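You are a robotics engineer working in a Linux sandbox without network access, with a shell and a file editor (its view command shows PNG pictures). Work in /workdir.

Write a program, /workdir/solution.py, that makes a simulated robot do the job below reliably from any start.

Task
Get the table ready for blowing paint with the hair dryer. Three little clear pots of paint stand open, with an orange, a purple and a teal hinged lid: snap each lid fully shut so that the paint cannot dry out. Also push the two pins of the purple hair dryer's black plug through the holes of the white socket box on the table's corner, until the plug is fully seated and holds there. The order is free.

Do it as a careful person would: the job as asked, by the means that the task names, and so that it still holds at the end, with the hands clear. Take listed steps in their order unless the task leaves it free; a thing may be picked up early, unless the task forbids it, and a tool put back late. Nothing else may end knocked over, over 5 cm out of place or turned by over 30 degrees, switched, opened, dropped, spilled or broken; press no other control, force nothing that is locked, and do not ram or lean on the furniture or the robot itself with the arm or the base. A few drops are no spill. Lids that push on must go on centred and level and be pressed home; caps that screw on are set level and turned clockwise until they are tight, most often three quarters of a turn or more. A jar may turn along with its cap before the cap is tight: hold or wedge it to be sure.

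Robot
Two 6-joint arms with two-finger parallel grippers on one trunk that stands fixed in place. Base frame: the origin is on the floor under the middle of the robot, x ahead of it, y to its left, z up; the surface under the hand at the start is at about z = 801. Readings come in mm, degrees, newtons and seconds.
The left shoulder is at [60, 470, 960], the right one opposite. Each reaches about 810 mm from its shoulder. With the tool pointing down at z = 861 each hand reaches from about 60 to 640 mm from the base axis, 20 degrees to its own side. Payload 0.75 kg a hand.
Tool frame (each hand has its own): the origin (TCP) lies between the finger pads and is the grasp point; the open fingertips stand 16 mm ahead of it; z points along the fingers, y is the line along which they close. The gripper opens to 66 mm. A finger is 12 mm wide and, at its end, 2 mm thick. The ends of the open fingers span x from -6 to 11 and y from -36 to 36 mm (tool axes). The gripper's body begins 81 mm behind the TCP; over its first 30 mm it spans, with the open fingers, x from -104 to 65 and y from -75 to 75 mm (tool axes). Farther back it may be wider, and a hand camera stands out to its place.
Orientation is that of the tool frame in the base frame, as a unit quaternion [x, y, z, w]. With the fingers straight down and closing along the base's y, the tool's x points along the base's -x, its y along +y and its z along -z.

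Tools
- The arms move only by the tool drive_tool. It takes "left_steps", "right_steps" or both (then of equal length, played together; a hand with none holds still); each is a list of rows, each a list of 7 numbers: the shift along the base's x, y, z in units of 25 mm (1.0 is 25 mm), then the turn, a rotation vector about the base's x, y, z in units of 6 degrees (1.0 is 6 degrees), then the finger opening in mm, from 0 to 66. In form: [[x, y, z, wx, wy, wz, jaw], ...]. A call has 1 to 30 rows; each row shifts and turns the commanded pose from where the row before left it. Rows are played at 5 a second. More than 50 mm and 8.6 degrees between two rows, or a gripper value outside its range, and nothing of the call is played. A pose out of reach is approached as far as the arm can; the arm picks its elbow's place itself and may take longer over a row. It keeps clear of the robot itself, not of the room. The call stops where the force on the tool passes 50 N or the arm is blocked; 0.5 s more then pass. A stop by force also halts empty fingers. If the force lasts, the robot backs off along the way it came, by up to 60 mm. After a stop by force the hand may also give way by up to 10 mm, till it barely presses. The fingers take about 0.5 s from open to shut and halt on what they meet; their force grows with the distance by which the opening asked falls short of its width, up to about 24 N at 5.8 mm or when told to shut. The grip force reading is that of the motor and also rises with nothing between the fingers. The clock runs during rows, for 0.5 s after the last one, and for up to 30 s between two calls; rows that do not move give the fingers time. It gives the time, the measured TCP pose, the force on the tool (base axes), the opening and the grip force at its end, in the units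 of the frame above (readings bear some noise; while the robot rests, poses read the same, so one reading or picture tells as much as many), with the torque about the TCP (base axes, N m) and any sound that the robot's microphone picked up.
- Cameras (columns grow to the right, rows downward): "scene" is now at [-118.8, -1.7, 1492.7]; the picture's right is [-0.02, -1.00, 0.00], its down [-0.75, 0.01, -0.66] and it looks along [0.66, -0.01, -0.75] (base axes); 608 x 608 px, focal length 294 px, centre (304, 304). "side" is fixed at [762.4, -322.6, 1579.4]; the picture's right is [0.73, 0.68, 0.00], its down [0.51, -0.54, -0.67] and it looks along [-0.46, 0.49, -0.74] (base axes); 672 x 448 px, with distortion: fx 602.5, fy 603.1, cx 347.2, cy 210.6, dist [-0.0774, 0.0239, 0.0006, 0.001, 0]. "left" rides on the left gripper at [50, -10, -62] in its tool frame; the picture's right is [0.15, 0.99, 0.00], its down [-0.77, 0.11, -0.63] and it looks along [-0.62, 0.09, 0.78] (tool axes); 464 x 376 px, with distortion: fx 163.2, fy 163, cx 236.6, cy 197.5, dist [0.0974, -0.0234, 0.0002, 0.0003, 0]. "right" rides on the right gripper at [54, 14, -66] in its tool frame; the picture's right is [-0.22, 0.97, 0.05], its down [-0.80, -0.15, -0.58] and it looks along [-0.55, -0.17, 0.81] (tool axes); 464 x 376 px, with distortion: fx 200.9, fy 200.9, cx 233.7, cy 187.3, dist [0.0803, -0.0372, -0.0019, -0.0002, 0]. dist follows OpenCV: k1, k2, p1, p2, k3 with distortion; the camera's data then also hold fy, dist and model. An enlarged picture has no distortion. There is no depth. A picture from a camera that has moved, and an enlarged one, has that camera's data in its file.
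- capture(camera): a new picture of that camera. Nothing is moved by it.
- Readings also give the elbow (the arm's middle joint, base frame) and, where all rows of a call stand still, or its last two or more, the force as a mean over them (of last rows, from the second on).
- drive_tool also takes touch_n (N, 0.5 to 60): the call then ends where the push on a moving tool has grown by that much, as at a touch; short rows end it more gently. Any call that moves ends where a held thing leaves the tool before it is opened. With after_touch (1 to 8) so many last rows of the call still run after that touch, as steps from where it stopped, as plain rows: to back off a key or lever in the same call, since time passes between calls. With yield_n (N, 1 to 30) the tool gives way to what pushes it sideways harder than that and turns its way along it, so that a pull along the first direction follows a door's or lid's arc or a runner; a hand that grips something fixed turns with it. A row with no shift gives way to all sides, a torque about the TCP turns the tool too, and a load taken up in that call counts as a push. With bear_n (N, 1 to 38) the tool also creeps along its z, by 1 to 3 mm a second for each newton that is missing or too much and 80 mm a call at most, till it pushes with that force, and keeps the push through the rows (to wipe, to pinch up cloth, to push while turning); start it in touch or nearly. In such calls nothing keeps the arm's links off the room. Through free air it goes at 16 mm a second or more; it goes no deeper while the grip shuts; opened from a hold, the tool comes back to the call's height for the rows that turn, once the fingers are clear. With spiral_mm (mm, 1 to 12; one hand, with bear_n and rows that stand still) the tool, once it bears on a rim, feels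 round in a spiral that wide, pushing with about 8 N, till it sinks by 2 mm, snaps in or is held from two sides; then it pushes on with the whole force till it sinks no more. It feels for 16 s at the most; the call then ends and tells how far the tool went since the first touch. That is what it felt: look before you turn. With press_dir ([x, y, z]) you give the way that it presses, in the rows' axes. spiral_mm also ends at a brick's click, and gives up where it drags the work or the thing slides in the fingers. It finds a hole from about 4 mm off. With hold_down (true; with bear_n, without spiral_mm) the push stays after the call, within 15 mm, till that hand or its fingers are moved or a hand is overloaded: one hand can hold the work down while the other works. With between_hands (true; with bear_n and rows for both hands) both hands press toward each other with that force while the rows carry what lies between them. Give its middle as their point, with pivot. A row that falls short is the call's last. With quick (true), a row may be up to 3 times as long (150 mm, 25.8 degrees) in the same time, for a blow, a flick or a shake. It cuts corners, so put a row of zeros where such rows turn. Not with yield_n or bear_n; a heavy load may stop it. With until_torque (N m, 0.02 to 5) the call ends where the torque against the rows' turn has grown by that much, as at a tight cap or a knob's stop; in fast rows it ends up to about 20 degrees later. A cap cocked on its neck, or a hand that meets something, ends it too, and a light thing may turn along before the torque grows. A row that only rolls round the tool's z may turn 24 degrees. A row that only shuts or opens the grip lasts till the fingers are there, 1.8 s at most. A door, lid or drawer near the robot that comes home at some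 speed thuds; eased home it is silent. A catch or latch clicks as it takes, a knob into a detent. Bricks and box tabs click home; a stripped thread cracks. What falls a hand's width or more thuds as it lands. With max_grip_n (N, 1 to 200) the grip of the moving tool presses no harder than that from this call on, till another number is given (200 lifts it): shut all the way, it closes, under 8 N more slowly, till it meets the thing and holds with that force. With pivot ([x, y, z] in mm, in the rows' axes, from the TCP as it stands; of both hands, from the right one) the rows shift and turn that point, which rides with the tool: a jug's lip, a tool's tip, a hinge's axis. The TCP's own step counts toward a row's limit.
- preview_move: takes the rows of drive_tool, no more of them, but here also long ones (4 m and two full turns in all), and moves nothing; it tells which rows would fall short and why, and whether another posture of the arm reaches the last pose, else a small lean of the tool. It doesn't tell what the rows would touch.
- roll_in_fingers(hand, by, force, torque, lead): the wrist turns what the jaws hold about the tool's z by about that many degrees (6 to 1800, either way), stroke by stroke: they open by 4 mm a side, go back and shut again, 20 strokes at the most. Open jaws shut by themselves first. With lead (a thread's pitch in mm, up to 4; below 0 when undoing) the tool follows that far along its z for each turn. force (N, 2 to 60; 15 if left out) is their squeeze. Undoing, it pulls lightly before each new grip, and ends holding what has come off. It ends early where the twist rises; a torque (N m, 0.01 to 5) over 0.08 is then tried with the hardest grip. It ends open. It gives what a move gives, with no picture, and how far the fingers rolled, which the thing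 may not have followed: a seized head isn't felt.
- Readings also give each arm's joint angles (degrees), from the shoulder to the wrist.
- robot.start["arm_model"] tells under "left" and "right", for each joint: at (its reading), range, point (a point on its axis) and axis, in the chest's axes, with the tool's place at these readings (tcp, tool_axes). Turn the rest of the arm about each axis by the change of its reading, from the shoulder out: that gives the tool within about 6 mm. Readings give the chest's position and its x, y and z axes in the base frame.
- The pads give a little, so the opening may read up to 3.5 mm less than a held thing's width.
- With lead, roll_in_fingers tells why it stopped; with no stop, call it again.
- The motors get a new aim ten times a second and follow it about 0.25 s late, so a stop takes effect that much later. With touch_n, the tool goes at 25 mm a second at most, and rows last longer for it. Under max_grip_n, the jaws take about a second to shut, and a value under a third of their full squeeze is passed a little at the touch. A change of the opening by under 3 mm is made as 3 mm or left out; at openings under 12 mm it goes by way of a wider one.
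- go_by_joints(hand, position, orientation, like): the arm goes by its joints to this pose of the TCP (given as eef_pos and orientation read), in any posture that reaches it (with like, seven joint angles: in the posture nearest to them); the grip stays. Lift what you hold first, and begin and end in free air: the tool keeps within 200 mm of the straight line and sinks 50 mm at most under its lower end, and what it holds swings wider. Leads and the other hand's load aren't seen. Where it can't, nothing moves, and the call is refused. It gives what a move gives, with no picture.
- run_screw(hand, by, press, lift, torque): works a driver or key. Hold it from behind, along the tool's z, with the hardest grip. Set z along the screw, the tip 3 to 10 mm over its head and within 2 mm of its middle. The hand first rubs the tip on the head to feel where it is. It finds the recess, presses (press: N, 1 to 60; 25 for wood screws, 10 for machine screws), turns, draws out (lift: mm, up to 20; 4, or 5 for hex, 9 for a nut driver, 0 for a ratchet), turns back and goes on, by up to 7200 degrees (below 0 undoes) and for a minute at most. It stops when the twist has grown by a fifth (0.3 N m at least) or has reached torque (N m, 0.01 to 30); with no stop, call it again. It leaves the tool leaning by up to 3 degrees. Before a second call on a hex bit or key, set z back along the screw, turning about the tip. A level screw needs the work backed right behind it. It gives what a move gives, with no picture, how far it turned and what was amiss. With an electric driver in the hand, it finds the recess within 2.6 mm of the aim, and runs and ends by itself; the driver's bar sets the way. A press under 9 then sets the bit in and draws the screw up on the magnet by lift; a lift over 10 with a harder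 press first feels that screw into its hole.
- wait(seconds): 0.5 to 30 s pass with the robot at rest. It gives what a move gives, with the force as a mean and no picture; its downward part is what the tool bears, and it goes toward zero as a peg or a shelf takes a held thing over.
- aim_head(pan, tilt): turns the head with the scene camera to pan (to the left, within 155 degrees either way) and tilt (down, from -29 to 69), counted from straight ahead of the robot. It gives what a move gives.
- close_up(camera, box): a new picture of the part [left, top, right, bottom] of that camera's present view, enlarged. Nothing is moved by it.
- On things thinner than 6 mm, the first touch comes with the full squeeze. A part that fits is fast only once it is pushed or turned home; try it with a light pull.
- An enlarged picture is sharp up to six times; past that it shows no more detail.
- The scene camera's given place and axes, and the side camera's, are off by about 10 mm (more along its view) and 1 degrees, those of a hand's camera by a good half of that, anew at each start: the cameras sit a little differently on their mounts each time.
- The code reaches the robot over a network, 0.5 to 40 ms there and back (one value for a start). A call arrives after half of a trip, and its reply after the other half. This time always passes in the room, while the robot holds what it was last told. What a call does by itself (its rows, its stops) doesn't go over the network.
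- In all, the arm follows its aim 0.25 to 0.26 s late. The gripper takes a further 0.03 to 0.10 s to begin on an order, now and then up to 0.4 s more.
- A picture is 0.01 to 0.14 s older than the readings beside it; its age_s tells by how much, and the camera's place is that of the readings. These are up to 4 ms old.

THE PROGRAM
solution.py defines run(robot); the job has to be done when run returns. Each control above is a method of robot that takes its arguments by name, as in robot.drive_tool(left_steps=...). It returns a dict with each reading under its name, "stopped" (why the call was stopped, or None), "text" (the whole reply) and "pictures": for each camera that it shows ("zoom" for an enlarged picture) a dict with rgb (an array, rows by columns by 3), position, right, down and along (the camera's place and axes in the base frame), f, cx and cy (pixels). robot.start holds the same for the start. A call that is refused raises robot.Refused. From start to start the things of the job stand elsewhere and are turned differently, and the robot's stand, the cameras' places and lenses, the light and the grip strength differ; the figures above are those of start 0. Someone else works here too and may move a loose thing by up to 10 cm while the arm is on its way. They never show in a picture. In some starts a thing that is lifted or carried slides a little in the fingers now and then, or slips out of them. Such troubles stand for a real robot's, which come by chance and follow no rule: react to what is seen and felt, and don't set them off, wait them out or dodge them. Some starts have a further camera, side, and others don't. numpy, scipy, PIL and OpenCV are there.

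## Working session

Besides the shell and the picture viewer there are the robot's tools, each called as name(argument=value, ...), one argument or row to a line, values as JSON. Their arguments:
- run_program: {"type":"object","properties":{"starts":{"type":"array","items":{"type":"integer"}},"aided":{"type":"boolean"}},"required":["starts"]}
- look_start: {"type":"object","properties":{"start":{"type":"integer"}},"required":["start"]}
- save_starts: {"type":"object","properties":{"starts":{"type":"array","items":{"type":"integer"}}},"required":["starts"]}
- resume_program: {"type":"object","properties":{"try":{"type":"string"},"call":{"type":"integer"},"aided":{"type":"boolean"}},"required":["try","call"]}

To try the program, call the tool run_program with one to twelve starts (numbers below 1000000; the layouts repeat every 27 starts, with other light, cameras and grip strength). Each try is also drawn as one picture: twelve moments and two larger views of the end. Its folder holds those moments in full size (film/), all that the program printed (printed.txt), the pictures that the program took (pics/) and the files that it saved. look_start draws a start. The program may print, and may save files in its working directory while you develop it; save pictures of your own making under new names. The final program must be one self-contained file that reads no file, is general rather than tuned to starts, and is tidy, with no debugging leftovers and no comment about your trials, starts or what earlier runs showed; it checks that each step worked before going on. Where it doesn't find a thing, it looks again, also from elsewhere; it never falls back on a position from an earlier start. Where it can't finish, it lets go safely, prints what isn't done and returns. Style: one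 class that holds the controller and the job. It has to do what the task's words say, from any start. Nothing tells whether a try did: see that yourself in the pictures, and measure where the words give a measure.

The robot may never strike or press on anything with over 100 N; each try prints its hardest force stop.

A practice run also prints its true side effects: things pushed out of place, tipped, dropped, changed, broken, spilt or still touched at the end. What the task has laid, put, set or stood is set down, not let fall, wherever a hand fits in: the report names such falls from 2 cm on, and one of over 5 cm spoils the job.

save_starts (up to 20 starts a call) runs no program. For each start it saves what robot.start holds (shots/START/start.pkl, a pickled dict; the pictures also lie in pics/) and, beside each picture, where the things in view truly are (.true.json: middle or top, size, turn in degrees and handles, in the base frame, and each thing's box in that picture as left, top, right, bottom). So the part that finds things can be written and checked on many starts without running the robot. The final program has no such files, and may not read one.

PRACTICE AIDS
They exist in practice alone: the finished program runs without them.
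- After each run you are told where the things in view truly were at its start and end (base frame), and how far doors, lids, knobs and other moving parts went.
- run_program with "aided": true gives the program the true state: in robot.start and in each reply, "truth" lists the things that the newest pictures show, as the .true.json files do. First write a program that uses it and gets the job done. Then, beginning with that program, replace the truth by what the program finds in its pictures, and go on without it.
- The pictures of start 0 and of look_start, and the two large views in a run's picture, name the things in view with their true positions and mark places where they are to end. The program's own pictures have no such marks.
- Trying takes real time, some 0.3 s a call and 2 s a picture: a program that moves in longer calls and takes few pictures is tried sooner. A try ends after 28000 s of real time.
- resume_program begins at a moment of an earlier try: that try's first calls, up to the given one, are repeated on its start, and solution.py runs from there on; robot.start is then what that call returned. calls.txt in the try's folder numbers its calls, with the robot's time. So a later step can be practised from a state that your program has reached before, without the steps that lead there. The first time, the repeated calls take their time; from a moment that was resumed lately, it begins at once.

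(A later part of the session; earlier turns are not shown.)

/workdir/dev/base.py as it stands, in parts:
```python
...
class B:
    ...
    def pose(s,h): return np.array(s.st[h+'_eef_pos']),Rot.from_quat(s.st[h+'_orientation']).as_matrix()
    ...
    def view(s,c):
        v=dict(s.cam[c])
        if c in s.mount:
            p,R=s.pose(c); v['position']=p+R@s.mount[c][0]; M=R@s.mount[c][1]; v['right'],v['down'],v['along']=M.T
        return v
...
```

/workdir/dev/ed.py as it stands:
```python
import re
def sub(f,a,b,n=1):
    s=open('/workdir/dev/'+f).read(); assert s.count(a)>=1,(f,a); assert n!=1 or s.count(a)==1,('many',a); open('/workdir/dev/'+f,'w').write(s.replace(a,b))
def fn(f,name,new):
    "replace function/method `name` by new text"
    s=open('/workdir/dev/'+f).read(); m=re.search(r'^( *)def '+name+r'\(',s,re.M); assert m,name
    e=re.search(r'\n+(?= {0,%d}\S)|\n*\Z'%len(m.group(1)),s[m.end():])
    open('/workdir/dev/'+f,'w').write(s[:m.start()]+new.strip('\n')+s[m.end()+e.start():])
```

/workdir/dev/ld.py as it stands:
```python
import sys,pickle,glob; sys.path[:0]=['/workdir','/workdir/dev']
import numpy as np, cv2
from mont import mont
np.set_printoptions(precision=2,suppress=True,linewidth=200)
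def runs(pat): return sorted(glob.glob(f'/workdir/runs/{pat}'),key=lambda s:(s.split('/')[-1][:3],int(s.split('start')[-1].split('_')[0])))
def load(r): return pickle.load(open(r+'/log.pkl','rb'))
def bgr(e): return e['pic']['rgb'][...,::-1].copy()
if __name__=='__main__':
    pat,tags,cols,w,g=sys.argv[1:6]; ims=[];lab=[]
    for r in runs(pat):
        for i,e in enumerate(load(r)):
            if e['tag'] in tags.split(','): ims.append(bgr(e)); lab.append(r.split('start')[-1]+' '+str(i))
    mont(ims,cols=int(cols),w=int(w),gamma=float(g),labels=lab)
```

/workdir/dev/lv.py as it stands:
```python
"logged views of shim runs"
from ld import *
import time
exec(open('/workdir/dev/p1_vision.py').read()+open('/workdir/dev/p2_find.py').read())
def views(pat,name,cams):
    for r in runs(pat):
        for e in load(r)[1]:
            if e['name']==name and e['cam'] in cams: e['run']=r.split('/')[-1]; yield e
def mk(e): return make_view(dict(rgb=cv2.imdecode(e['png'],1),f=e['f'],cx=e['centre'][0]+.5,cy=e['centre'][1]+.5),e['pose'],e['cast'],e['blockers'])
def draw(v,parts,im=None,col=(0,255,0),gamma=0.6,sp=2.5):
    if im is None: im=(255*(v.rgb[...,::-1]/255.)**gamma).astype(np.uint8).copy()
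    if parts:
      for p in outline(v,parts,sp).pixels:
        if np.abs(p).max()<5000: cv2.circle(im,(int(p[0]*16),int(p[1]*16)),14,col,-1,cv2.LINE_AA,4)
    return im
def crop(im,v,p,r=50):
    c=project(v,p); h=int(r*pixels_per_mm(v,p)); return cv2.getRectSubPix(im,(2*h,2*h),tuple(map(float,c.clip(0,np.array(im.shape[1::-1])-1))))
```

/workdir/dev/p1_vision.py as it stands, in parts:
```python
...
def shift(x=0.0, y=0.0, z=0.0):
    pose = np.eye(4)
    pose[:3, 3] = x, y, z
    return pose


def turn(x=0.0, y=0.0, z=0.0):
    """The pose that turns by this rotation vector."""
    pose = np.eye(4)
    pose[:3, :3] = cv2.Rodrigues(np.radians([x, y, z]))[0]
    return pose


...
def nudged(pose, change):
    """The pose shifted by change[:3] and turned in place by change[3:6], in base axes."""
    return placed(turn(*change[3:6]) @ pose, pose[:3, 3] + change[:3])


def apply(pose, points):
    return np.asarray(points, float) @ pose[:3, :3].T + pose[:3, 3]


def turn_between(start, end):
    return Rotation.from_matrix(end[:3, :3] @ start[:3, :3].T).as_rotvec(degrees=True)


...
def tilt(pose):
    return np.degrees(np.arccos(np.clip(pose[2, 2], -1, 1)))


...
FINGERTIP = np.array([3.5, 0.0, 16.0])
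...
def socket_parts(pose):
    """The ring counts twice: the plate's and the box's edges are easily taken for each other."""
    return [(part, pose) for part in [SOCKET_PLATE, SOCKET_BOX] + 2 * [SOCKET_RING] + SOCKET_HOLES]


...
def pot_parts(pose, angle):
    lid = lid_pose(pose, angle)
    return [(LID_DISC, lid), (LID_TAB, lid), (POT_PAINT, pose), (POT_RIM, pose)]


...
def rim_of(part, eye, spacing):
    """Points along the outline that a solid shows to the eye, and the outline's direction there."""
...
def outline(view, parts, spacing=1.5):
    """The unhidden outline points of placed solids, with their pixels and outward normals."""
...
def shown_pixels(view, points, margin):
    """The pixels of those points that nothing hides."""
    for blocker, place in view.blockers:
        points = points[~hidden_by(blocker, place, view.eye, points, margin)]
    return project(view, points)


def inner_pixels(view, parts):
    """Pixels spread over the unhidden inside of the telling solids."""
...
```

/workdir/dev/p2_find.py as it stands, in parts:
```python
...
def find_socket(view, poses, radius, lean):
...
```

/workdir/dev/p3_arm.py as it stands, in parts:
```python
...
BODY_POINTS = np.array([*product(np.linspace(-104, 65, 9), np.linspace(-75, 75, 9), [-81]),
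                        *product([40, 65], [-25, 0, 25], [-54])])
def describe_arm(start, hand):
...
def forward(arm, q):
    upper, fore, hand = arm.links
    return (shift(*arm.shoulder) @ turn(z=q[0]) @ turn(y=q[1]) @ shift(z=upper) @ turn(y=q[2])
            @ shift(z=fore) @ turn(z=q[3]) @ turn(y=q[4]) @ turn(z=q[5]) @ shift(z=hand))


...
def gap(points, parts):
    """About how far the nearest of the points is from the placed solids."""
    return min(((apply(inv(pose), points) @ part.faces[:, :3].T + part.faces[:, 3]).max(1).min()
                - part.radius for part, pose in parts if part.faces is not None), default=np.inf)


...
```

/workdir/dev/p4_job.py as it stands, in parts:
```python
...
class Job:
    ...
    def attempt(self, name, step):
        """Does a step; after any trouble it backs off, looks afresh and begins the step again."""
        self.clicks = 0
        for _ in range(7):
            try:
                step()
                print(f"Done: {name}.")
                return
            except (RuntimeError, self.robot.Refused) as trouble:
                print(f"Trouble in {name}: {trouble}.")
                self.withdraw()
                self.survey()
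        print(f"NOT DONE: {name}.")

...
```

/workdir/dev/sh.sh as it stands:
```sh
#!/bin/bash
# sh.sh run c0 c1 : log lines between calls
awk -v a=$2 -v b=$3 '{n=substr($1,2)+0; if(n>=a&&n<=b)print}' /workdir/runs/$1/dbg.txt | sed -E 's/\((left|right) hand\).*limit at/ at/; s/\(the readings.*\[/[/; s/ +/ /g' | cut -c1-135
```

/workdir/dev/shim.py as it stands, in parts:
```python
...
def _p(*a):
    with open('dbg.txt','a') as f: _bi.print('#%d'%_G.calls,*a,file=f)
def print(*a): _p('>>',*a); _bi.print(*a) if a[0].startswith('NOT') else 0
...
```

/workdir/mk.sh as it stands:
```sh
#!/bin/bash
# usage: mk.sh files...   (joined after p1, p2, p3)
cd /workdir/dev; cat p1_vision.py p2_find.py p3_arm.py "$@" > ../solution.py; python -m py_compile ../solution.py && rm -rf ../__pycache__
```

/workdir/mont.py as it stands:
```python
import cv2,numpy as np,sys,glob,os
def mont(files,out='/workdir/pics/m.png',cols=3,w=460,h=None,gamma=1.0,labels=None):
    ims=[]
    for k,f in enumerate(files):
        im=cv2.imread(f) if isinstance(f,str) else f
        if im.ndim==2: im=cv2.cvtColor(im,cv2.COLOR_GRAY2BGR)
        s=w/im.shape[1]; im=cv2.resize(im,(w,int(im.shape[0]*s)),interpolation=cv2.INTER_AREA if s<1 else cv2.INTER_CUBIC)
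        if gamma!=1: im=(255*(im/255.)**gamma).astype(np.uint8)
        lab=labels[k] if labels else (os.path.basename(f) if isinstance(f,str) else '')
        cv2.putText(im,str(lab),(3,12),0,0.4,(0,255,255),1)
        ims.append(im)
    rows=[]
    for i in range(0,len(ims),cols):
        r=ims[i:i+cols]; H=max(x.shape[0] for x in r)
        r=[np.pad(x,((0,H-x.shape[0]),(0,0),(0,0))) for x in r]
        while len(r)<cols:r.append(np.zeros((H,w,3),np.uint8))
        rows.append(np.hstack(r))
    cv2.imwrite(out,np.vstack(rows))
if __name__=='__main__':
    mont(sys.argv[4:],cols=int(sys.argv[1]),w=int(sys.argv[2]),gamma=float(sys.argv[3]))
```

View /workdir/pics/m.png

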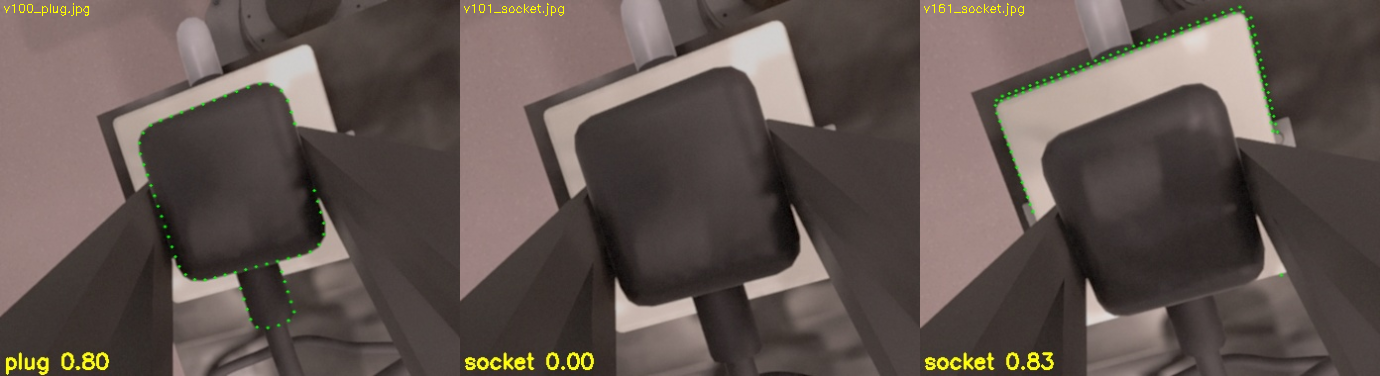

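```bash
cd /workdir/dev && cat > c5.py <<'E'
from lv import *
for e in views('029_start14','socket',('right',)):
    v=mk(e); p=e['a'][0][4]
    r=find_socket(v,*e['a'],**e['k'])
    print(e['call'],'logged %.2f now %.2f'%(e['r']['score'],r.score),'inner',len(inner_pixels(v,socket_parts(p))),'outline',len(outline(v,socket_parts(p)).pixels),r.pose[:3,3].round(1),getattr(r,'doubt',np.zeros(1)).round(1))
E
python c5.py
```

```text
17 logged 0.69 now 0.69 inner 80 outline 561 [ 365.5 -238.7  854.9] [0.1 0.1 0.4 0.5 0.2 0.2]
19 logged 0.76 now 0.76 inner 77 outline 481 [ 381.4 -218.3  859.9] [0.1 0.1 0.2 0.4 0.2 0.2]
101 logged 0.00 now 0.00 inner 4 outline 192 [0. 0. 0.] [0.]
161 logged 0.83 now 0.83 inner 19 outline 183 [ 379.  -218.9  862.4] [0.3 0.4 0.5 1.1 1.4 0.3]
167 logged 0.91 now 0.91 inner 23 outline 245 [ 378.2 -219.6  862.2] [0.1 0.2 0.3 0.7 0.5 0.2]
177 logged 0.69 now 0.69 inner 43 outline 342 [ 377.3 -219.2  860. ] [0.1 0.1 0.2 0.4 0.2 0.1]
189 logged 0.70 now 0.70 inner 43 outline 345 [ 377.6 -219.5  860.6] [0.1 0.1 0.2 0.4 0.2 0.1]
```

```bash
cd /workdir/dev && python - <<'E'
from ed import *
fn('p1_vision.py','inner_pixels','''
def inner_pixels(view, parts):
    """Pixels spread over the unhidden inside of the telling solids, if need be near their rims."""
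    for outer in (0.8, 0.92):
        points = []
        for part, pose in parts:
            if part.telling:
                middle = part.corners.mean(0)
                rim = rim_of(part, apply(inv(pose), view.eye), 6.0)[0] - middle
                points.append(apply(pose, middle + np.concatenate([0.45 * rim[::2], outer * rim])))
        pixels = shown_pixels(view, np.concatenate(points), 0.8)
        if len(pixels) >= 8:
            break
    return pixels
''')
E
python c5.py | sed -n 3p
cat > c6.py <<'E'
from lv import *
exec(open('p3_arm.py').read())
import pickle
np.set_printoptions(precision=0,suppress=True,linewidth=200)
st=pickle.load(open('/workdir/shots/14/start.pkl','rb')); arm=describe_arm(st,'right')
M=load('/workdir/runs/029_start14')[0]
pot=pot_parts(shift(454+10,98+8,848+6)@turn(z=-10),100)
for m in M:
    if 50<=m[0]<=74:
        G=[]
        for q in np.linspace(m[3],m[4],12):
            T=forward(arm,q); G.append(gap(apply(T,BODY_POINTS),pot))
        print(m[0],m[2],m[4],apply(T,FINGERTIP),'lean %.0f'%(180-tilt(T)),'z',T[:3,2].round(2).tolist(),'lowest body %.0f'%(apply(T,BODY_POINTS)[:,2].min()-814),'gap %.0f'%min(G))
E
python c6.py
```

```text
101 logged 0.00 now 0.72 inner 18 outline 192 [ 378.6 -219.   862.1] [0.2 0.3 0.3 0.6 0.7 0.2]
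53 move [52. 38. 61. -1. 86. 23.] [ 348. -106.  938.] lean 5 z [-0.04, -0.09, -1.0] lowest body 195 gap 107
54 move [52. 37. 61. -1. 87. 22.] [ 347. -110.  951.] lean 5 z [-0.04, -0.07, -1.0] lowest body 208 gap 107
56 move [56. 38. 63. -3. 83. 72.] [326. -87. 923.] lean 5 z [-0.01, -0.09, -1.0] lowest body 175 gap 105
58 move [ 56.  65.  26.  -5. 113. 109.] [347. -72. 891.] lean 24 z [-0.16, -0.38, -0.91] lowest body 119 gap 61
59 move [ 56.  63.  29.  -4. 112. 110.] [342. -73. 891.] lean 24 z [-0.17, -0.37, -0.91] lowest body 120 gap 61
62 move [ 54.  66.  29.  -0. 110. 110.] [342. -72. 864.] lean 25 z [-0.24, -0.35, -0.91] lowest body 94 gap 55
64 move [ 53.  68.  31.   3. 108. 109.] [337. -75. 836.] lean 27 z [-0.32, -0.33, -0.89] lowest body 68 gap 50
65 move [ 53.  69.  29.   4. 109. 109.] [341. -71. 835.] lean 27 z [-0.32, -0.32, -0.89] lowest body 67 gap 47
68 move [ 53.  63.  27.   4. 112. 110.] [344. -68. 898.] lean 23 z [-0.28, -0.26, -0.92] lowest body 135 gap 47
72 move [-12. -21. 108.  13.  48. -17.] [ 401. -506. 1112.] lean 47 z [0.73, 0.01, -0.68] lowest body 302 gap 187
```

```bash
cd /workdir && ls runs/029_start14/pics | sed -n 1,60p | tr '\n' ' '; grep -nE '^(46|74) ' runs/029_start14/calls.txt; python - <<'E'
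import glob,json,cv2,numpy as np
W=[]
for f in sorted(glob.glob('/workdir/runs/029_start14/pics/*zoom*.png')):
    j=json.load(open(f[:-4]+'.json')); im=cv2.imread(f)
    if im.shape[0]>500 and j.get('f',j.get('fx',0))<800: W.append(im)
print(len(W))
h=W[0].shape[0]
cv2.imwrite('/workdir/pics/m.png',np.hstack([cv2.resize((255*(w[int(.25*h):int(.7*h),int(.2*h):int(.85*h)]/255.)**.6).astype(np.uint8),(650,450),interpolation=cv2.INTER_CUBIC) for w in W[1:3]]))
E
```

```text
000_left.json 000_left.png 000_right.json 000_right.png 000_scene.json 000_scene.png 000_side.json 000_side.png 002_zoom.json 002_zoom.png 005_zoom.json 005_zoom.png 006_zoom.json 006_zoom.png 007_zoom.json 007_zoom.png 008_zoom.json 008_zoom.png 009_zoom.json 009_zoom.png 010_zoom.json 010_zoom.png 011_zoom.json 011_zoom.png 012_zoom.json 012_zoom.png 014_zoom.json 014_zoom.png 015_zoom.json 015_zoom.png 016_zoom.json 016_zoom.png 017_zoom.json 017_zoom.png 020_zoom.json 020_zoom.png 023_zoom.json 023_zoom.png 025_zoom.json 025_zoom.png 026_zoom.json 026_zoom.png 031_zoom.json 031_zoom.png 034_zoom.json 034_zoom.png 038_zoom.json 038_zoom.png 045_zoom.json 045_zoom.png 048_zoom.json 048_zoom.png 058_zoom.json 058_zoom.png 059_zoom.json 059_zoom.png 060_zoom.json 060_zoom.png 061_zoom.json 061_zoom.png 46:46 75.3 s close_up
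74:74 123.3 s close_up
5
```

View /workdir/pics/m.png

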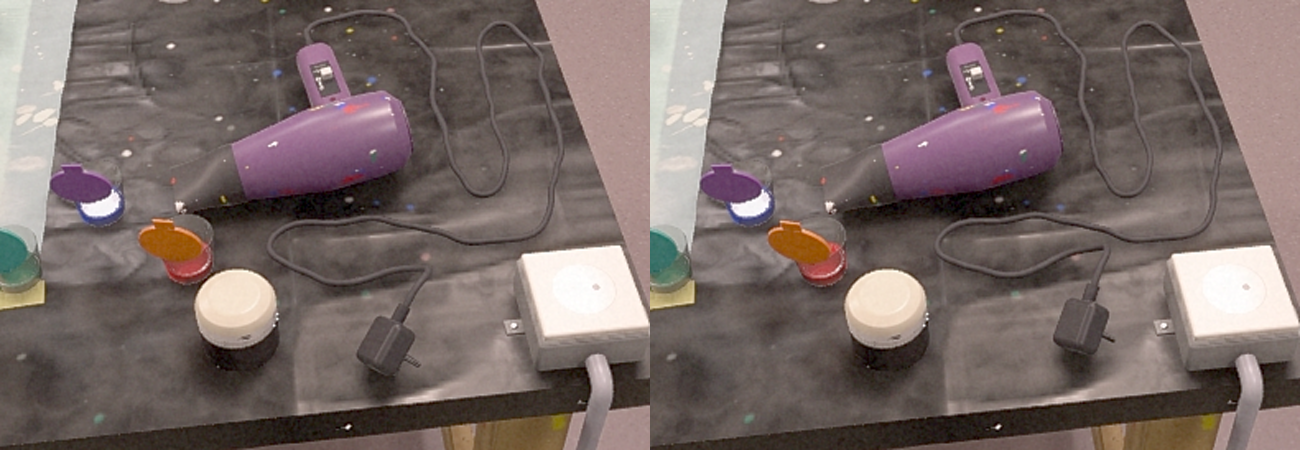

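```bash
cd /workdir/dev && cat > c7.py <<'E'
from lv import *
import glob,os
np.set_printoptions(precision=0,suppress=True,linewidth=200)
for r in sorted(glob.glob('/workdir/runs/0*')):
    if not os.path.exists(r+'/log.pkl'): continue
    try: V=load(r)[1]
    except Exception: continue
    last={}
    for e in V:
        if e['name']=='pot' and e.get('T'):
            c=e['a'][0]; T=e['T']
            if c in last and T[1]>80 and norm((T[0]-last[c][1][0])[:2,3])>6:
                print(r.split('/')[-1],c,'calls',last[c][0],e['call'],(T[0]-last[c][1][0])[:3,3],turn_between(last[c][1][0],T[0]),last[c][1][1],T[1])
            last[c]=(e['call'],T)
E
python c7.py; ls -d ../runs/*start14
```

```text
../runs/018_start14
../runs/019_start14
../runs/029_start14Traceback (most recent call last):
  File "/workdir/dev/c7.py", line 10, in <module>
    if e['name']=='pot' and e.get('T'):
       ~^^^^^^^^
TypeError: string indices must be integers, not 'str'
```

```bash
cd /workdir/dev && sed -i "s/if e\['name'\]=='pot' and e.get('T'):/if isinstance(e,dict) and e.get('name')=='pot' and e.get('T'):/" c7.py && python c7.py; sed -n 68,72p ../runs/029_start14/calls.txt; ls ../runs/029_start14/film; ls ../runs/029_start14/pics | grep -v zoom | grep png | tr '\n' ' '
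```

```text
012_start8 teal calls 18 25 [49.  7.  0.] [ 0.  0. -7.] 108.7 80.6
019_start20 teal calls 42 58 [  4.  12. -17.] [  0.   0. -39.] 93.4 129.7
029_start14 orange calls 50 75 [-1. 14.  0.] [ 0.  0. -5.] 100.0 100.0
68 107.7 s drive_tool
69 107.7 s close_up
70 114.2 s drive_tool
71 116.2 s drive_tool
72 120.7 s drive_tool
00_0s.png
01_19s.png
02_38s.png
03_57s.png
04_75s.png
05_93s.png
06_121s.png
07_143s.png
08_173s.png
09_213s.png
10_254s.png
11_294s.png
000_left.png 000_right.png 000_scene.png 000_side.png 
```

```bash
cd /workdir && cat > solution.py <<'E'
import cv2
def run(robot):
    r=robot.capture(camera='scene')
    print([(t['name'],t['centre']) for t in r['truth'] if 'orange' in t['name']])
    cv2.imwrite('a.png',robot.close_up(camera='scene',box=[220,200,400,380])['pictures']['zoom']['rgb'][...,::-1])
    r=robot.capture(camera='side'); cv2.imwrite('b.png',r['pictures']['side']['rgb'][...,::-1])
    print([(t['name'],t['centre']) for t in r['truth'] if 'orange' in t['name']])
E
```

```text
(no output)
```

resume_program(
  try="029_start14",
  call=66,
  aided=true,
)

```text
start 14: the program ran to its end; ended at 106 s after 3 calls; force stops 0; side effects: dryer plug is still touched; picture: runs/030_start14/film.png
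truly, at the start (base frame, mm): orange pot lid middle [421.0, 104.0, 877.0], turned to 100.0 degrees (shut 0.0, open 130.0); purple pot lid middle [491.0, 181.0, 877.0], turned to 104.1 degrees (shut 0.0, open 130.0); teal pot lid middle [426.0, 242.0, 878.0], turned to 89.9 degrees (shut 0.0, open 130.0); hair dryer plug middle [364.0, -86.0, 830.0], turned 17.0 degrees; table socket middle [368.0, -221.0, 842.0], turned 92.0 degrees; timer dial middle [371.0, 54.0, 856.0], turned to 0.0 degrees (shut 0.0, open 355.0); bottle cap middle [344.0, 394.0, 957.0], turned 67.0 degrees; kitchen timer middle [371.0, 54.0, 825.0], turned 44.0 degrees; red paint bottle middle [344.0, 394.0, 885.0], turned 67.0 degrees; teal-lidded pot middle [454.0, 243.0, 828.0], turned 92.0 degrees; orange-lidded pot middle [454.0, 98.0, 828.0], turned 80.0 degrees; purple-lidded pot middle [525.0, 179.0, 828.0], turned 86.0 degrees; hair dryer middle [615.0, 19.0, 832.0], turned 100.0 degrees; bottle cap middle [390.0, 545.0, 957.0], turned 121.0 degrees; hair dryer switch middle [642.0, -30.0, 857.0], slid to -0.0 (shut 0.0, open 16.0); hair dryer cord middle [595.0, -165.0, 819.0]
truly, at the end (base frame, mm): orange pot lid middle [421.0, 104.0, 877.0], turned to 100.0 degrees (shut 0.0, open 130.0); purple pot lid middle [491.0, 181.0, 877.0], turned to 104.1 degrees (shut 0.0, open 130.0); teal pot lid middle [426.0, 242.0, 878.0], turned to 89.9 degrees (shut 0.0, open 130.0); hair dryer plug middle [340.0, -70.0, 829.0], turned 32.0 degrees; table socket middle [368.0, -221.0, 842.0], turned 92.0 degrees; timer dial middle [371.0, 54.0, 856.0], turned to 0.0 degrees (shut 0.0, open 355.0); kitchen timer middle [371.0, 54.0, 825.0], turned 44.0 degrees; bottle cap middle [390.0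, 545.0, 957.0], turned 121.0 degrees; orange-lidded pot middle [454.0, 98.0, 828.0], turned 80.0 degrees; bottle cap middle [407.0, 623.0, 957.0], turned 62.0 degrees; bottle cap middle [344.0, 394.0, 957.0], turned 67.0 degrees; hair dryer middle [615.0, 19.0, 832.0], turned 100.0 degrees; hair dryer cord middle [588.0, -140.0, 815.0]; yellow paint bottle middle [390.0, 545.0, 885.0], turned 121.0 degrees; blue paint bottle middle [407.0, 623.0, 885.0], turned 62.0 degrees; red paint bottle middle [344.0, 394.0, 885.0], turned 67.0 degrees
truly, parts that move: orange pot lid turns from 0 (shut) to 130 (open) degrees: 100 at the start, 100 to 100 on the way, 100 at the end; purple pot lid turns from 0 (shut) to 130 (open) degrees: 104.1 at the start, 104.1 to 104.1 on the way, 104.1 at the end; teal pot lid turns from 0 (shut) to 130 (open) degrees: 89.9 at the start, 89.9 to 89.9 on the way, 89.9 at the end; timer dial turns from 0 (shut) to 355 (open) degrees: 0 at the start, 0 to 0 on the way, 0 at the end; hair dryer switch slides from 0 (shut) to 16 (open) mm: -0 at the start, -0 to -0 on the way, -0 at the end
[('orange pot lid', [421.0, 104.0, 877.0]), ('orange-lidded pot', [454.0, 98.0, 828.0])]
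[('orange pot lid', [421.0, 104.0, 877.0]), ('orange-lidded pot', [454.0, 98.0, 828.0])]
```

```bash
cd /workdir && cp solution.py dev/probe.py && python mont.py 2 640 0.7 runs/030_start14/a.png runs/030_start14/b.png
```

```text
(no output)
```

resume_program(
  try="029_start14",
  call=70,
  aided=true,
)

```text
start 14: the program ran to its end; ended at 115 s after 3 calls; force stops 0; side effects: dryer plug is still touched; picture: runs/031_start14/film.png
truly, at the start (base frame, mm): orange pot lid middle [421.0, 104.0, 877.0], turned to 100.0 degrees (shut 0.0, open 130.0); purple pot lid middle [491.0, 181.0, 877.0], turned to 104.1 degrees (shut 0.0, open 130.0); teal pot lid middle [426.0, 242.0, 878.0], turned to 89.9 degrees (shut 0.0, open 130.0); hair dryer plug middle [364.0, -86.0, 830.0], turned 17.0 degrees; table socket middle [368.0, -221.0, 842.0], turned 92.0 degrees; timer dial middle [371.0, 54.0, 856.0], turned to 0.0 degrees (shut 0.0, open 355.0); bottle cap middle [344.0, 394.0, 957.0], turned 67.0 degrees; kitchen timer middle [371.0, 54.0, 825.0], turned 44.0 degrees; red paint bottle middle [344.0, 394.0, 885.0], turned 67.0 degrees; teal-lidded pot middle [454.0, 243.0, 828.0], turned 92.0 degrees; orange-lidded pot middle [454.0, 98.0, 828.0], turned 80.0 degrees; purple-lidded pot middle [525.0, 179.0, 828.0], turned 86.0 degrees; hair dryer middle [615.0, 19.0, 832.0], turned 100.0 degrees; bottle cap middle [390.0, 545.0, 957.0], turned 121.0 degrees; hair dryer switch middle [642.0, -30.0, 857.0], slid to -0.0 (shut 0.0, open 16.0); hair dryer cord middle [595.0, -165.0, 819.0]
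truly, at the end (base frame, mm): orange pot lid middle [421.0, 120.0, 877.0], turned to 100.0 degrees (shut 0.0, open 130.0); purple pot lid middle [491.0, 181.0, 877.0], turned to 104.1 degrees (shut 0.0, open 130.0); teal pot lid middle [426.0, 242.0, 878.0], turned to 89.9 degrees (shut 0.0, open 130.0); hair dryer plug middle [411.0, -218.0, 897.0], turned 91.0 degrees; table socket middle [368.0, -221.0, 842.0], turned 92.0 degrees; bottle cap middle [390.0, 545.0, 957.0], turned 121.0 degrees; hair dryer cord middle [598.0, -170.0, 828.0]; bottle cap middle [407.0, 623.0, 957.0], turned 62.0 degrees; bottle cap middle [344.0, 394.0, 957.0], turned 67.0 degrees; hair dryer middle [615.0, 19.0, 832.0], turned 100.0 degrees; yellow paint bottle middle [390.0, 545.0, 885.0], turned 121.0 degrees; timer dial middle [371.0, 54.0, 856.0], turned to 0.0 degrees (shut 0.0, open 355.0); blue paint bottle middle [407.0, 623.0, 885.0], turned 62.0 degrees; kitchen timer middle [371.0, 54.0, 825.0], turned 44.0 degrees; red paint bottle middle [344.0, 394.0, 885.0], turned 67.0 degrees; hair dryer switch middle [642.0, -30.0, 857.0], slid to -0.0 (shut 0.0, open 16.0)
truly, parts that move: orange pot lid turns from 0 (shut) to 130 (open) degrees: 100 at the start, 100 to 100 on the way, 100 at the end; purple pot lid turns from 0 (shut) to 130 (open) degrees: 104.1 at the start, 104.1 to 104.1 on the way, 104.1 at the end; teal pot lid turns from 0 (shut) to 130 (open) degrees: 89.9 at the start, 89.9 to 89.9 on the way, 89.9 at the end; timer dial turns from 0 (shut) to 355 (open) degrees: 0 at the start, 0 to 0 on the way, 0 at the end; hair dryer switch slides from 0 (shut) to 16 (open) mm: -0 at the start, -0 to -0 on the way, -0 at the end
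[('orange pot lid', [421.0, 120.0, 877.0])]
[('orange pot lid', [421.0, 120.0, 877.0])]
```

```bash
cd /workdir && python mont.py 2 640 0.7 runs/030_start14/b.png runs/031_start14/b.png; dev/sh.sh 029_start14 69 74 | cut -c1-100; cat runs/029_start14/printed.txt | head; ls runs/029_start14/pics | grep png | sed -n 36,46p | tr '\n' ' '
```

```text
#69 plug right 0.73 [351.8 -56.9 910.5] yaw 33.6 tilt 35.9 [] ERR [ 8.8 10.1 8. ] [-35.4 6.4 6.4] 42
#69 held [0.5 0.3 8.7] [ 6.3 -25. -0.5] open 36.3
#70 !! drive_tool stopped in row 23 (right hand): the held thing left the tool; the commanded pose i
#70 >> Trouble in seating the plug: the right arm was stopped.
076_zoom.png 079_zoom.png 084_zoom.png 086_zoom.png 093_zoom.png 094_zoom.png 095_zoom.png 096_zoom.png 097_zoom.png 098_zoom.png 100_zoom.png 
```

View /workdir/pics/m.png

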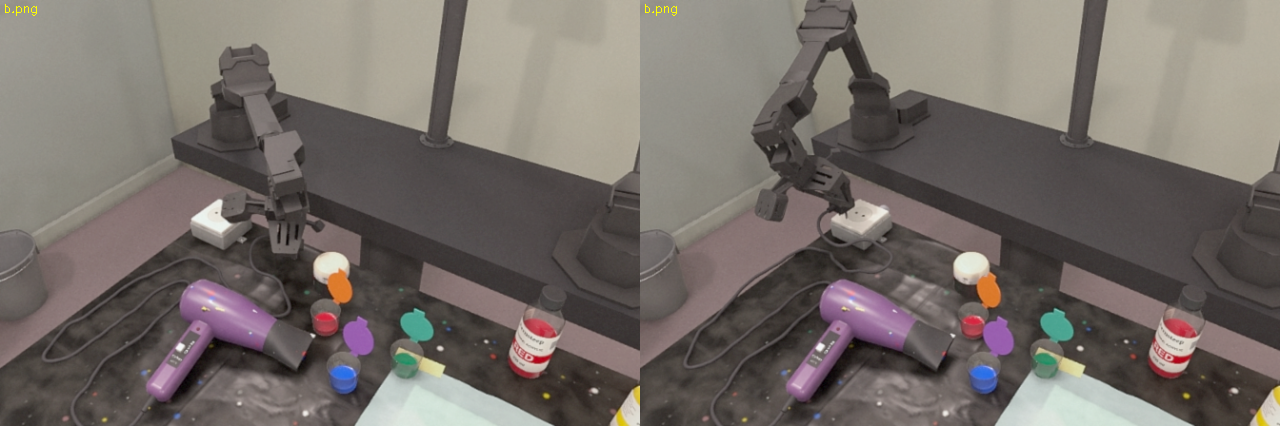

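```bash
cd /workdir && ls runs/031_start14/pics runs/031_start14/film | tr '\n' ' '; python - <<'E'
import cv2
im=cv2.imread('/workdir/runs/031_start14/film.png'); h=im.shape[0]
a=cv2.resize(cv2.imread('/workdir/runs/031_start14/a.png'),(400,400))
import numpy as np
cv2.imwrite('/workdir/pics/m.png',(255*(np.hstack([a,im[h-400:,700:1220]])/255.)**.7).astype(np.uint8))
E
```

```text
runs/031_start14/film: 00_104s.png 01_104s.png 02_115s.png 03_115s.png 04_115s.png 05_115s.png 06_115s.png 07_115s.png 08_115s.png 09_115s.png 10_115s.png 11_115s.png  runs/031_start14/pics: 091_scene.json 091_scene.png 092_zoom.json 092_zoom.png 093_side.json 093_side.png 
```

View /workdir/pics/m.png

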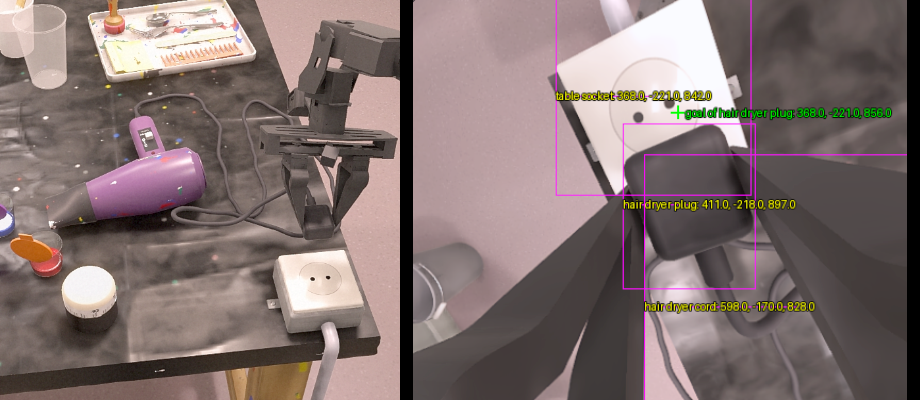

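```bash
cd /workdir/dev && python - <<'E'
import json,glob
f=glob.glob('/workdir/shots/26/**/*scene*.true.json',recursive=True)[0]
J=json.load(open(f)); J=J if isinstance(J,list) else J.get('things',J)
for t in J:
    if any(k in t['name'] for k in ('red paint','medium','cap','timer')): print({k:v for k,v in t.items() if k in('name','centre','size','top')})
E
cat ld.py
```

```text
{'name': 'timer dial', 'centre': [362.0, 87.0, 856.0]}
{'name': 'bottle cap', 'centre': [402.0, 364.0, 957.0], 'size': [31.0, 31.0, 16.0]}
{'name': 'kitchen timer', 'centre': [362.0, 87.0, 826.0], 'size': [62.0, 62.0, 34.0]}
{'name': 'red paint bottle', 'centre': [402.0, 364.0, 885.0], 'size': [54.0, 54.0, 153.0]}
{'name': 'bottle cap', 'centre': [394.0, 469.0, 957.0], 'size': [31.0, 31.0, 16.0]}
{'name': 'pouring medium pump', 'centre': [584.0, 365.0, 1008.0]}
import sys,pickle,glob; sys.path[:0]=['/workdir','/workdir/dev']
import numpy as np, cv2
from mont import mont
np.set_printoptions(precision=2,suppress=True,linewidth=200)
def runs(pat): return sorted(glob.glob(f'/workdir/runs/{pat}'),key=lambda s:(s.split('/')[-1][:3],int(s.split('start')[-1].split('_')[0])))
def load(r): return pickle.load(open(r+'/log.pkl','rb'))
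def bgr(e): return e['pic']['rgb'][...,::-1].copy()
if __name__=='__main__':
    pat,tags,cols,w,g=sys.argv[1:6]; ims=[];lab=[]
    for r in runs(pat):
        for i,e in enumerate(load(r)):
            if e['tag'] in tags.split(','): ims.append(bgr(e)); lab.append(r.split('start')[-1]+' '+str(i))
    mont(ims,cols=int(cols),w=int(w),gamma=float(g),labels=lab)
```

```bash
cd /workdir/dev && cat > c8.py <<'E'
from lv import *
exec(open('p3_arm.py').read())
import json,os,re
R=[]
for r in [x for p in sys.argv[1:] for x in runs(p+'*')]:
    s=int(r.split('start')[-1])%27
    if not os.path.exists(f'/workdir/shots/{s}/start.pkl'): continue
    arm=describe_arm(pickle.load(open(f'/workdir/shots/{s}/start.pkl','rb')),'left')
    T=[t for f in glob.glob(f'/workdir/shots/{s}/**/*.true.json',recursive=True) for t in (lambda J:J if isinstance(J,list) else J['things'])(json.load(open(f)))]
    table=[t for t in T if t['name']=='table socket'][0]['centre'][2]-34
    C=[]
    for t in T:
        if 'paint bottle' in t['name']: C+=[(t['centre'],27,125,'b'),(t['centre'],16,156,'cap')]
        if 'medium' in t['name']: C+=[(t['centre'],35,215,'med')]
    best=(999,)
    for m in load(r)[0]:
        if m[1]!='left': continue
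        for q in np.linspace(m[3],m[4],4):
            F=forward(arm,q); P=apply(F,BODY_POINTS)
            for c,rad,h,n in C:
                d=np.maximum(norm(P[:,:2]-c[:2],axis=1)-rad,P[:,2]-table-h); i=d.argmin()
                best=min(best,(round(d[i]),n,m[0],m[2],BODY_POINTS[i].round().tolist()))
    R.append((best,r.split('/')[-1]))
for x in sorted(R)[:14]: print(x)
print(len(R))
E
python c8.py 018 019 020 021 028
```

```text
((-23, 'med', 83, 'move', [23.0, 75.0, -81.0]), '019_start16')
((-22, 'med', 327, 'move', [65.0, 56.0, -81.0]), '019_start20')
((3, 'med', 18, 'move', [-104.0, 75.0, -81.0]), '020_start43')
((4, 'med', 19, 'move', [-104.0, 75.0, -81.0]), '018_start16')
((7, 'cap', 21, 'move', [44.0, 75.0, -81.0]), '028_start107')
((10, 'cap', 19, 'move', [44.0, 75.0, -81.0]), '020_start26')
((14, 'cap', 17, 'move', [65.0, 75.0, -81.0]), '028_start104')
((15, 'cap', 26, 'move', [65.0, 75.0, -81.0]), '019_start23')
((18, 'b', 27, 'move', [44.0, 75.0, -81.0]), '028_start109')
((22, 'cap', 35, 'move', [23.0, 75.0, -81.0]), '019_start21')
((23, 'cap', 19, 'move', [65.0, 75.0, -81.0]), '020_start32')
((25, 'med', 69, 'move', [-104.0, 75.0, -81.0]), '028_start102')
((26, 'med', 85, 'press', [-104.0, 75.0, -81.0]), '021_start88888')
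((27, 'med', 70, 'move', [-104.0, 75.0, -81.0]), '020_start31')
46
```

```bash
cd /workdir/dev && sed -e 's/^R=\[\]/R=[]; BODY_POINTS=np.array([*product((-22,0,22),np.linspace(-75,75,9),[-81]),*product((-104,-80,-50),(-25,0,25),[-81]),*product([40,65],[-25,0,25],[-54])])/' c8.py > c9.py && python c9.py 018 020 021 028 | head -9; python - <<'E'
import cv2,numpy as np
a=cv2.imread('/workdir/runs/031_start14/b.png')[60:260,100:300]; b=cv2.imread('/workdir/runs/030_start14/b.png')[120:320,200:400]; c=cv2.imread('/workdir/runs/030_start14/a.png')
cv2.imwrite('/workdir/pics/m.png',(255*(np.hstack([cv2.resize(x,(420,420),interpolation=cv2.INTER_CUBIC) for x in (a,b,c)])/255.)**.55).astype(np.uint8))
E
```

```text
((13, 'cap', 20, 'move', [22.0, 75.0, -81.0]), '028_start107')
((16, 'cap', 18, 'move', [0.0, 75.0, -81.0]), '020_start26')
((22, 'b', 36, 'press', [22.0, 75.0, -81.0]), '028_start109')
((26, 'cap', 21, 'move', [22.0, 75.0, -81.0]), '028_start102')
((28, 'med', 71, 'move', [0.0, 75.0, -81.0]), '020_start43')
((28, 'med', 89, 'move', [0.0, 75.0, -81.0]), '018_start16')
((36, 'cap', 17, 'move', [22.0, 75.0, -81.0]), '028_start104')
((42, 'b', 27, 'press', [0.0, 75.0, -81.0]), '021_start777001')
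((45, 'b', 27, 'move', [-22.0, 75.0, -81.0]), '028_start103')
```

View /workdir/pics/m.png

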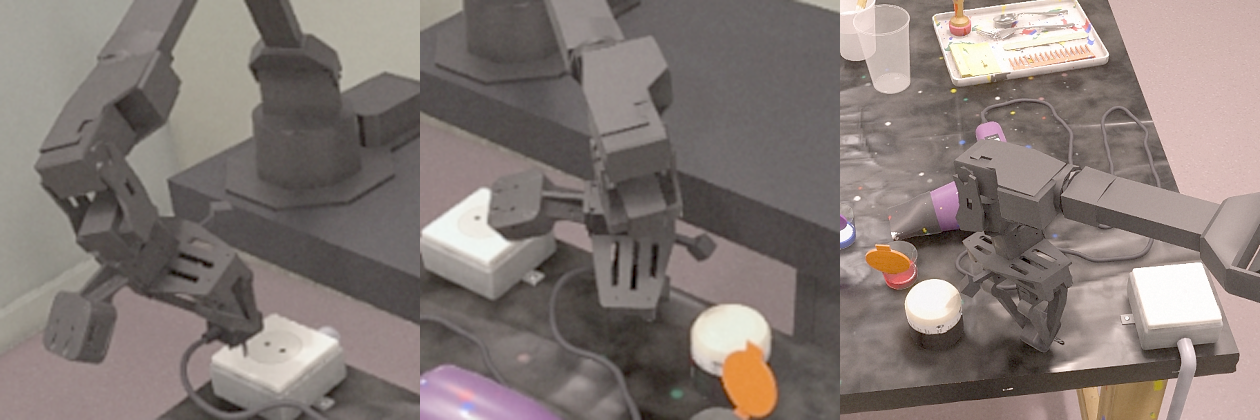

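```bash
cd /workdir/dev && python - <<'E'
from ed import *
sub('p4_job.py','for _ in range(7):','for _ in range(10):')
E
cat > x8.py <<'E'
def _main(j):
    "no side camera; beliefs made stale, as if things had been moved"
    j.lenses.pop('side',None)
    rng=np.random.default_rng(int(abs(j.robot.start['left_eef_pos'][0])*10))
    def stale(p,lo=0,hi=360):
        a=rng.uniform(lo,hi); d=apply(turn(z=a),[rng.uniform(35,100),0,0]); _p('>> STALE',d)
        return nudged(p,[*d,0,0,rng.uniform(-30,30)])
    seek=j.seek_pot; seen=[]
    def s(c):
        new=c not in seen
        if new: seen.append(c)
        if new and len(seen)!=2 and c in j.pots: j.pots[c].pose=stale(j.pots[c].pose)
        h=seek(c)
        if new and len(seen)==2: j.pots[c].pose=stale(j.pots[c].pose,180,330)
        return h
    j.seek_pot=s
    spot=j.spot_plug; n=[0]
    def sp(*a):
        r=spot(*a); n[0]+=1
        return [stale(r[0])]+r[1:] if n[0]==1 and r else r
    j.spot_plug=sp
    j.run()
E
cd .. && ./mk.sh p4_job.py shim.py x8.py
```

```text
(no output)
```

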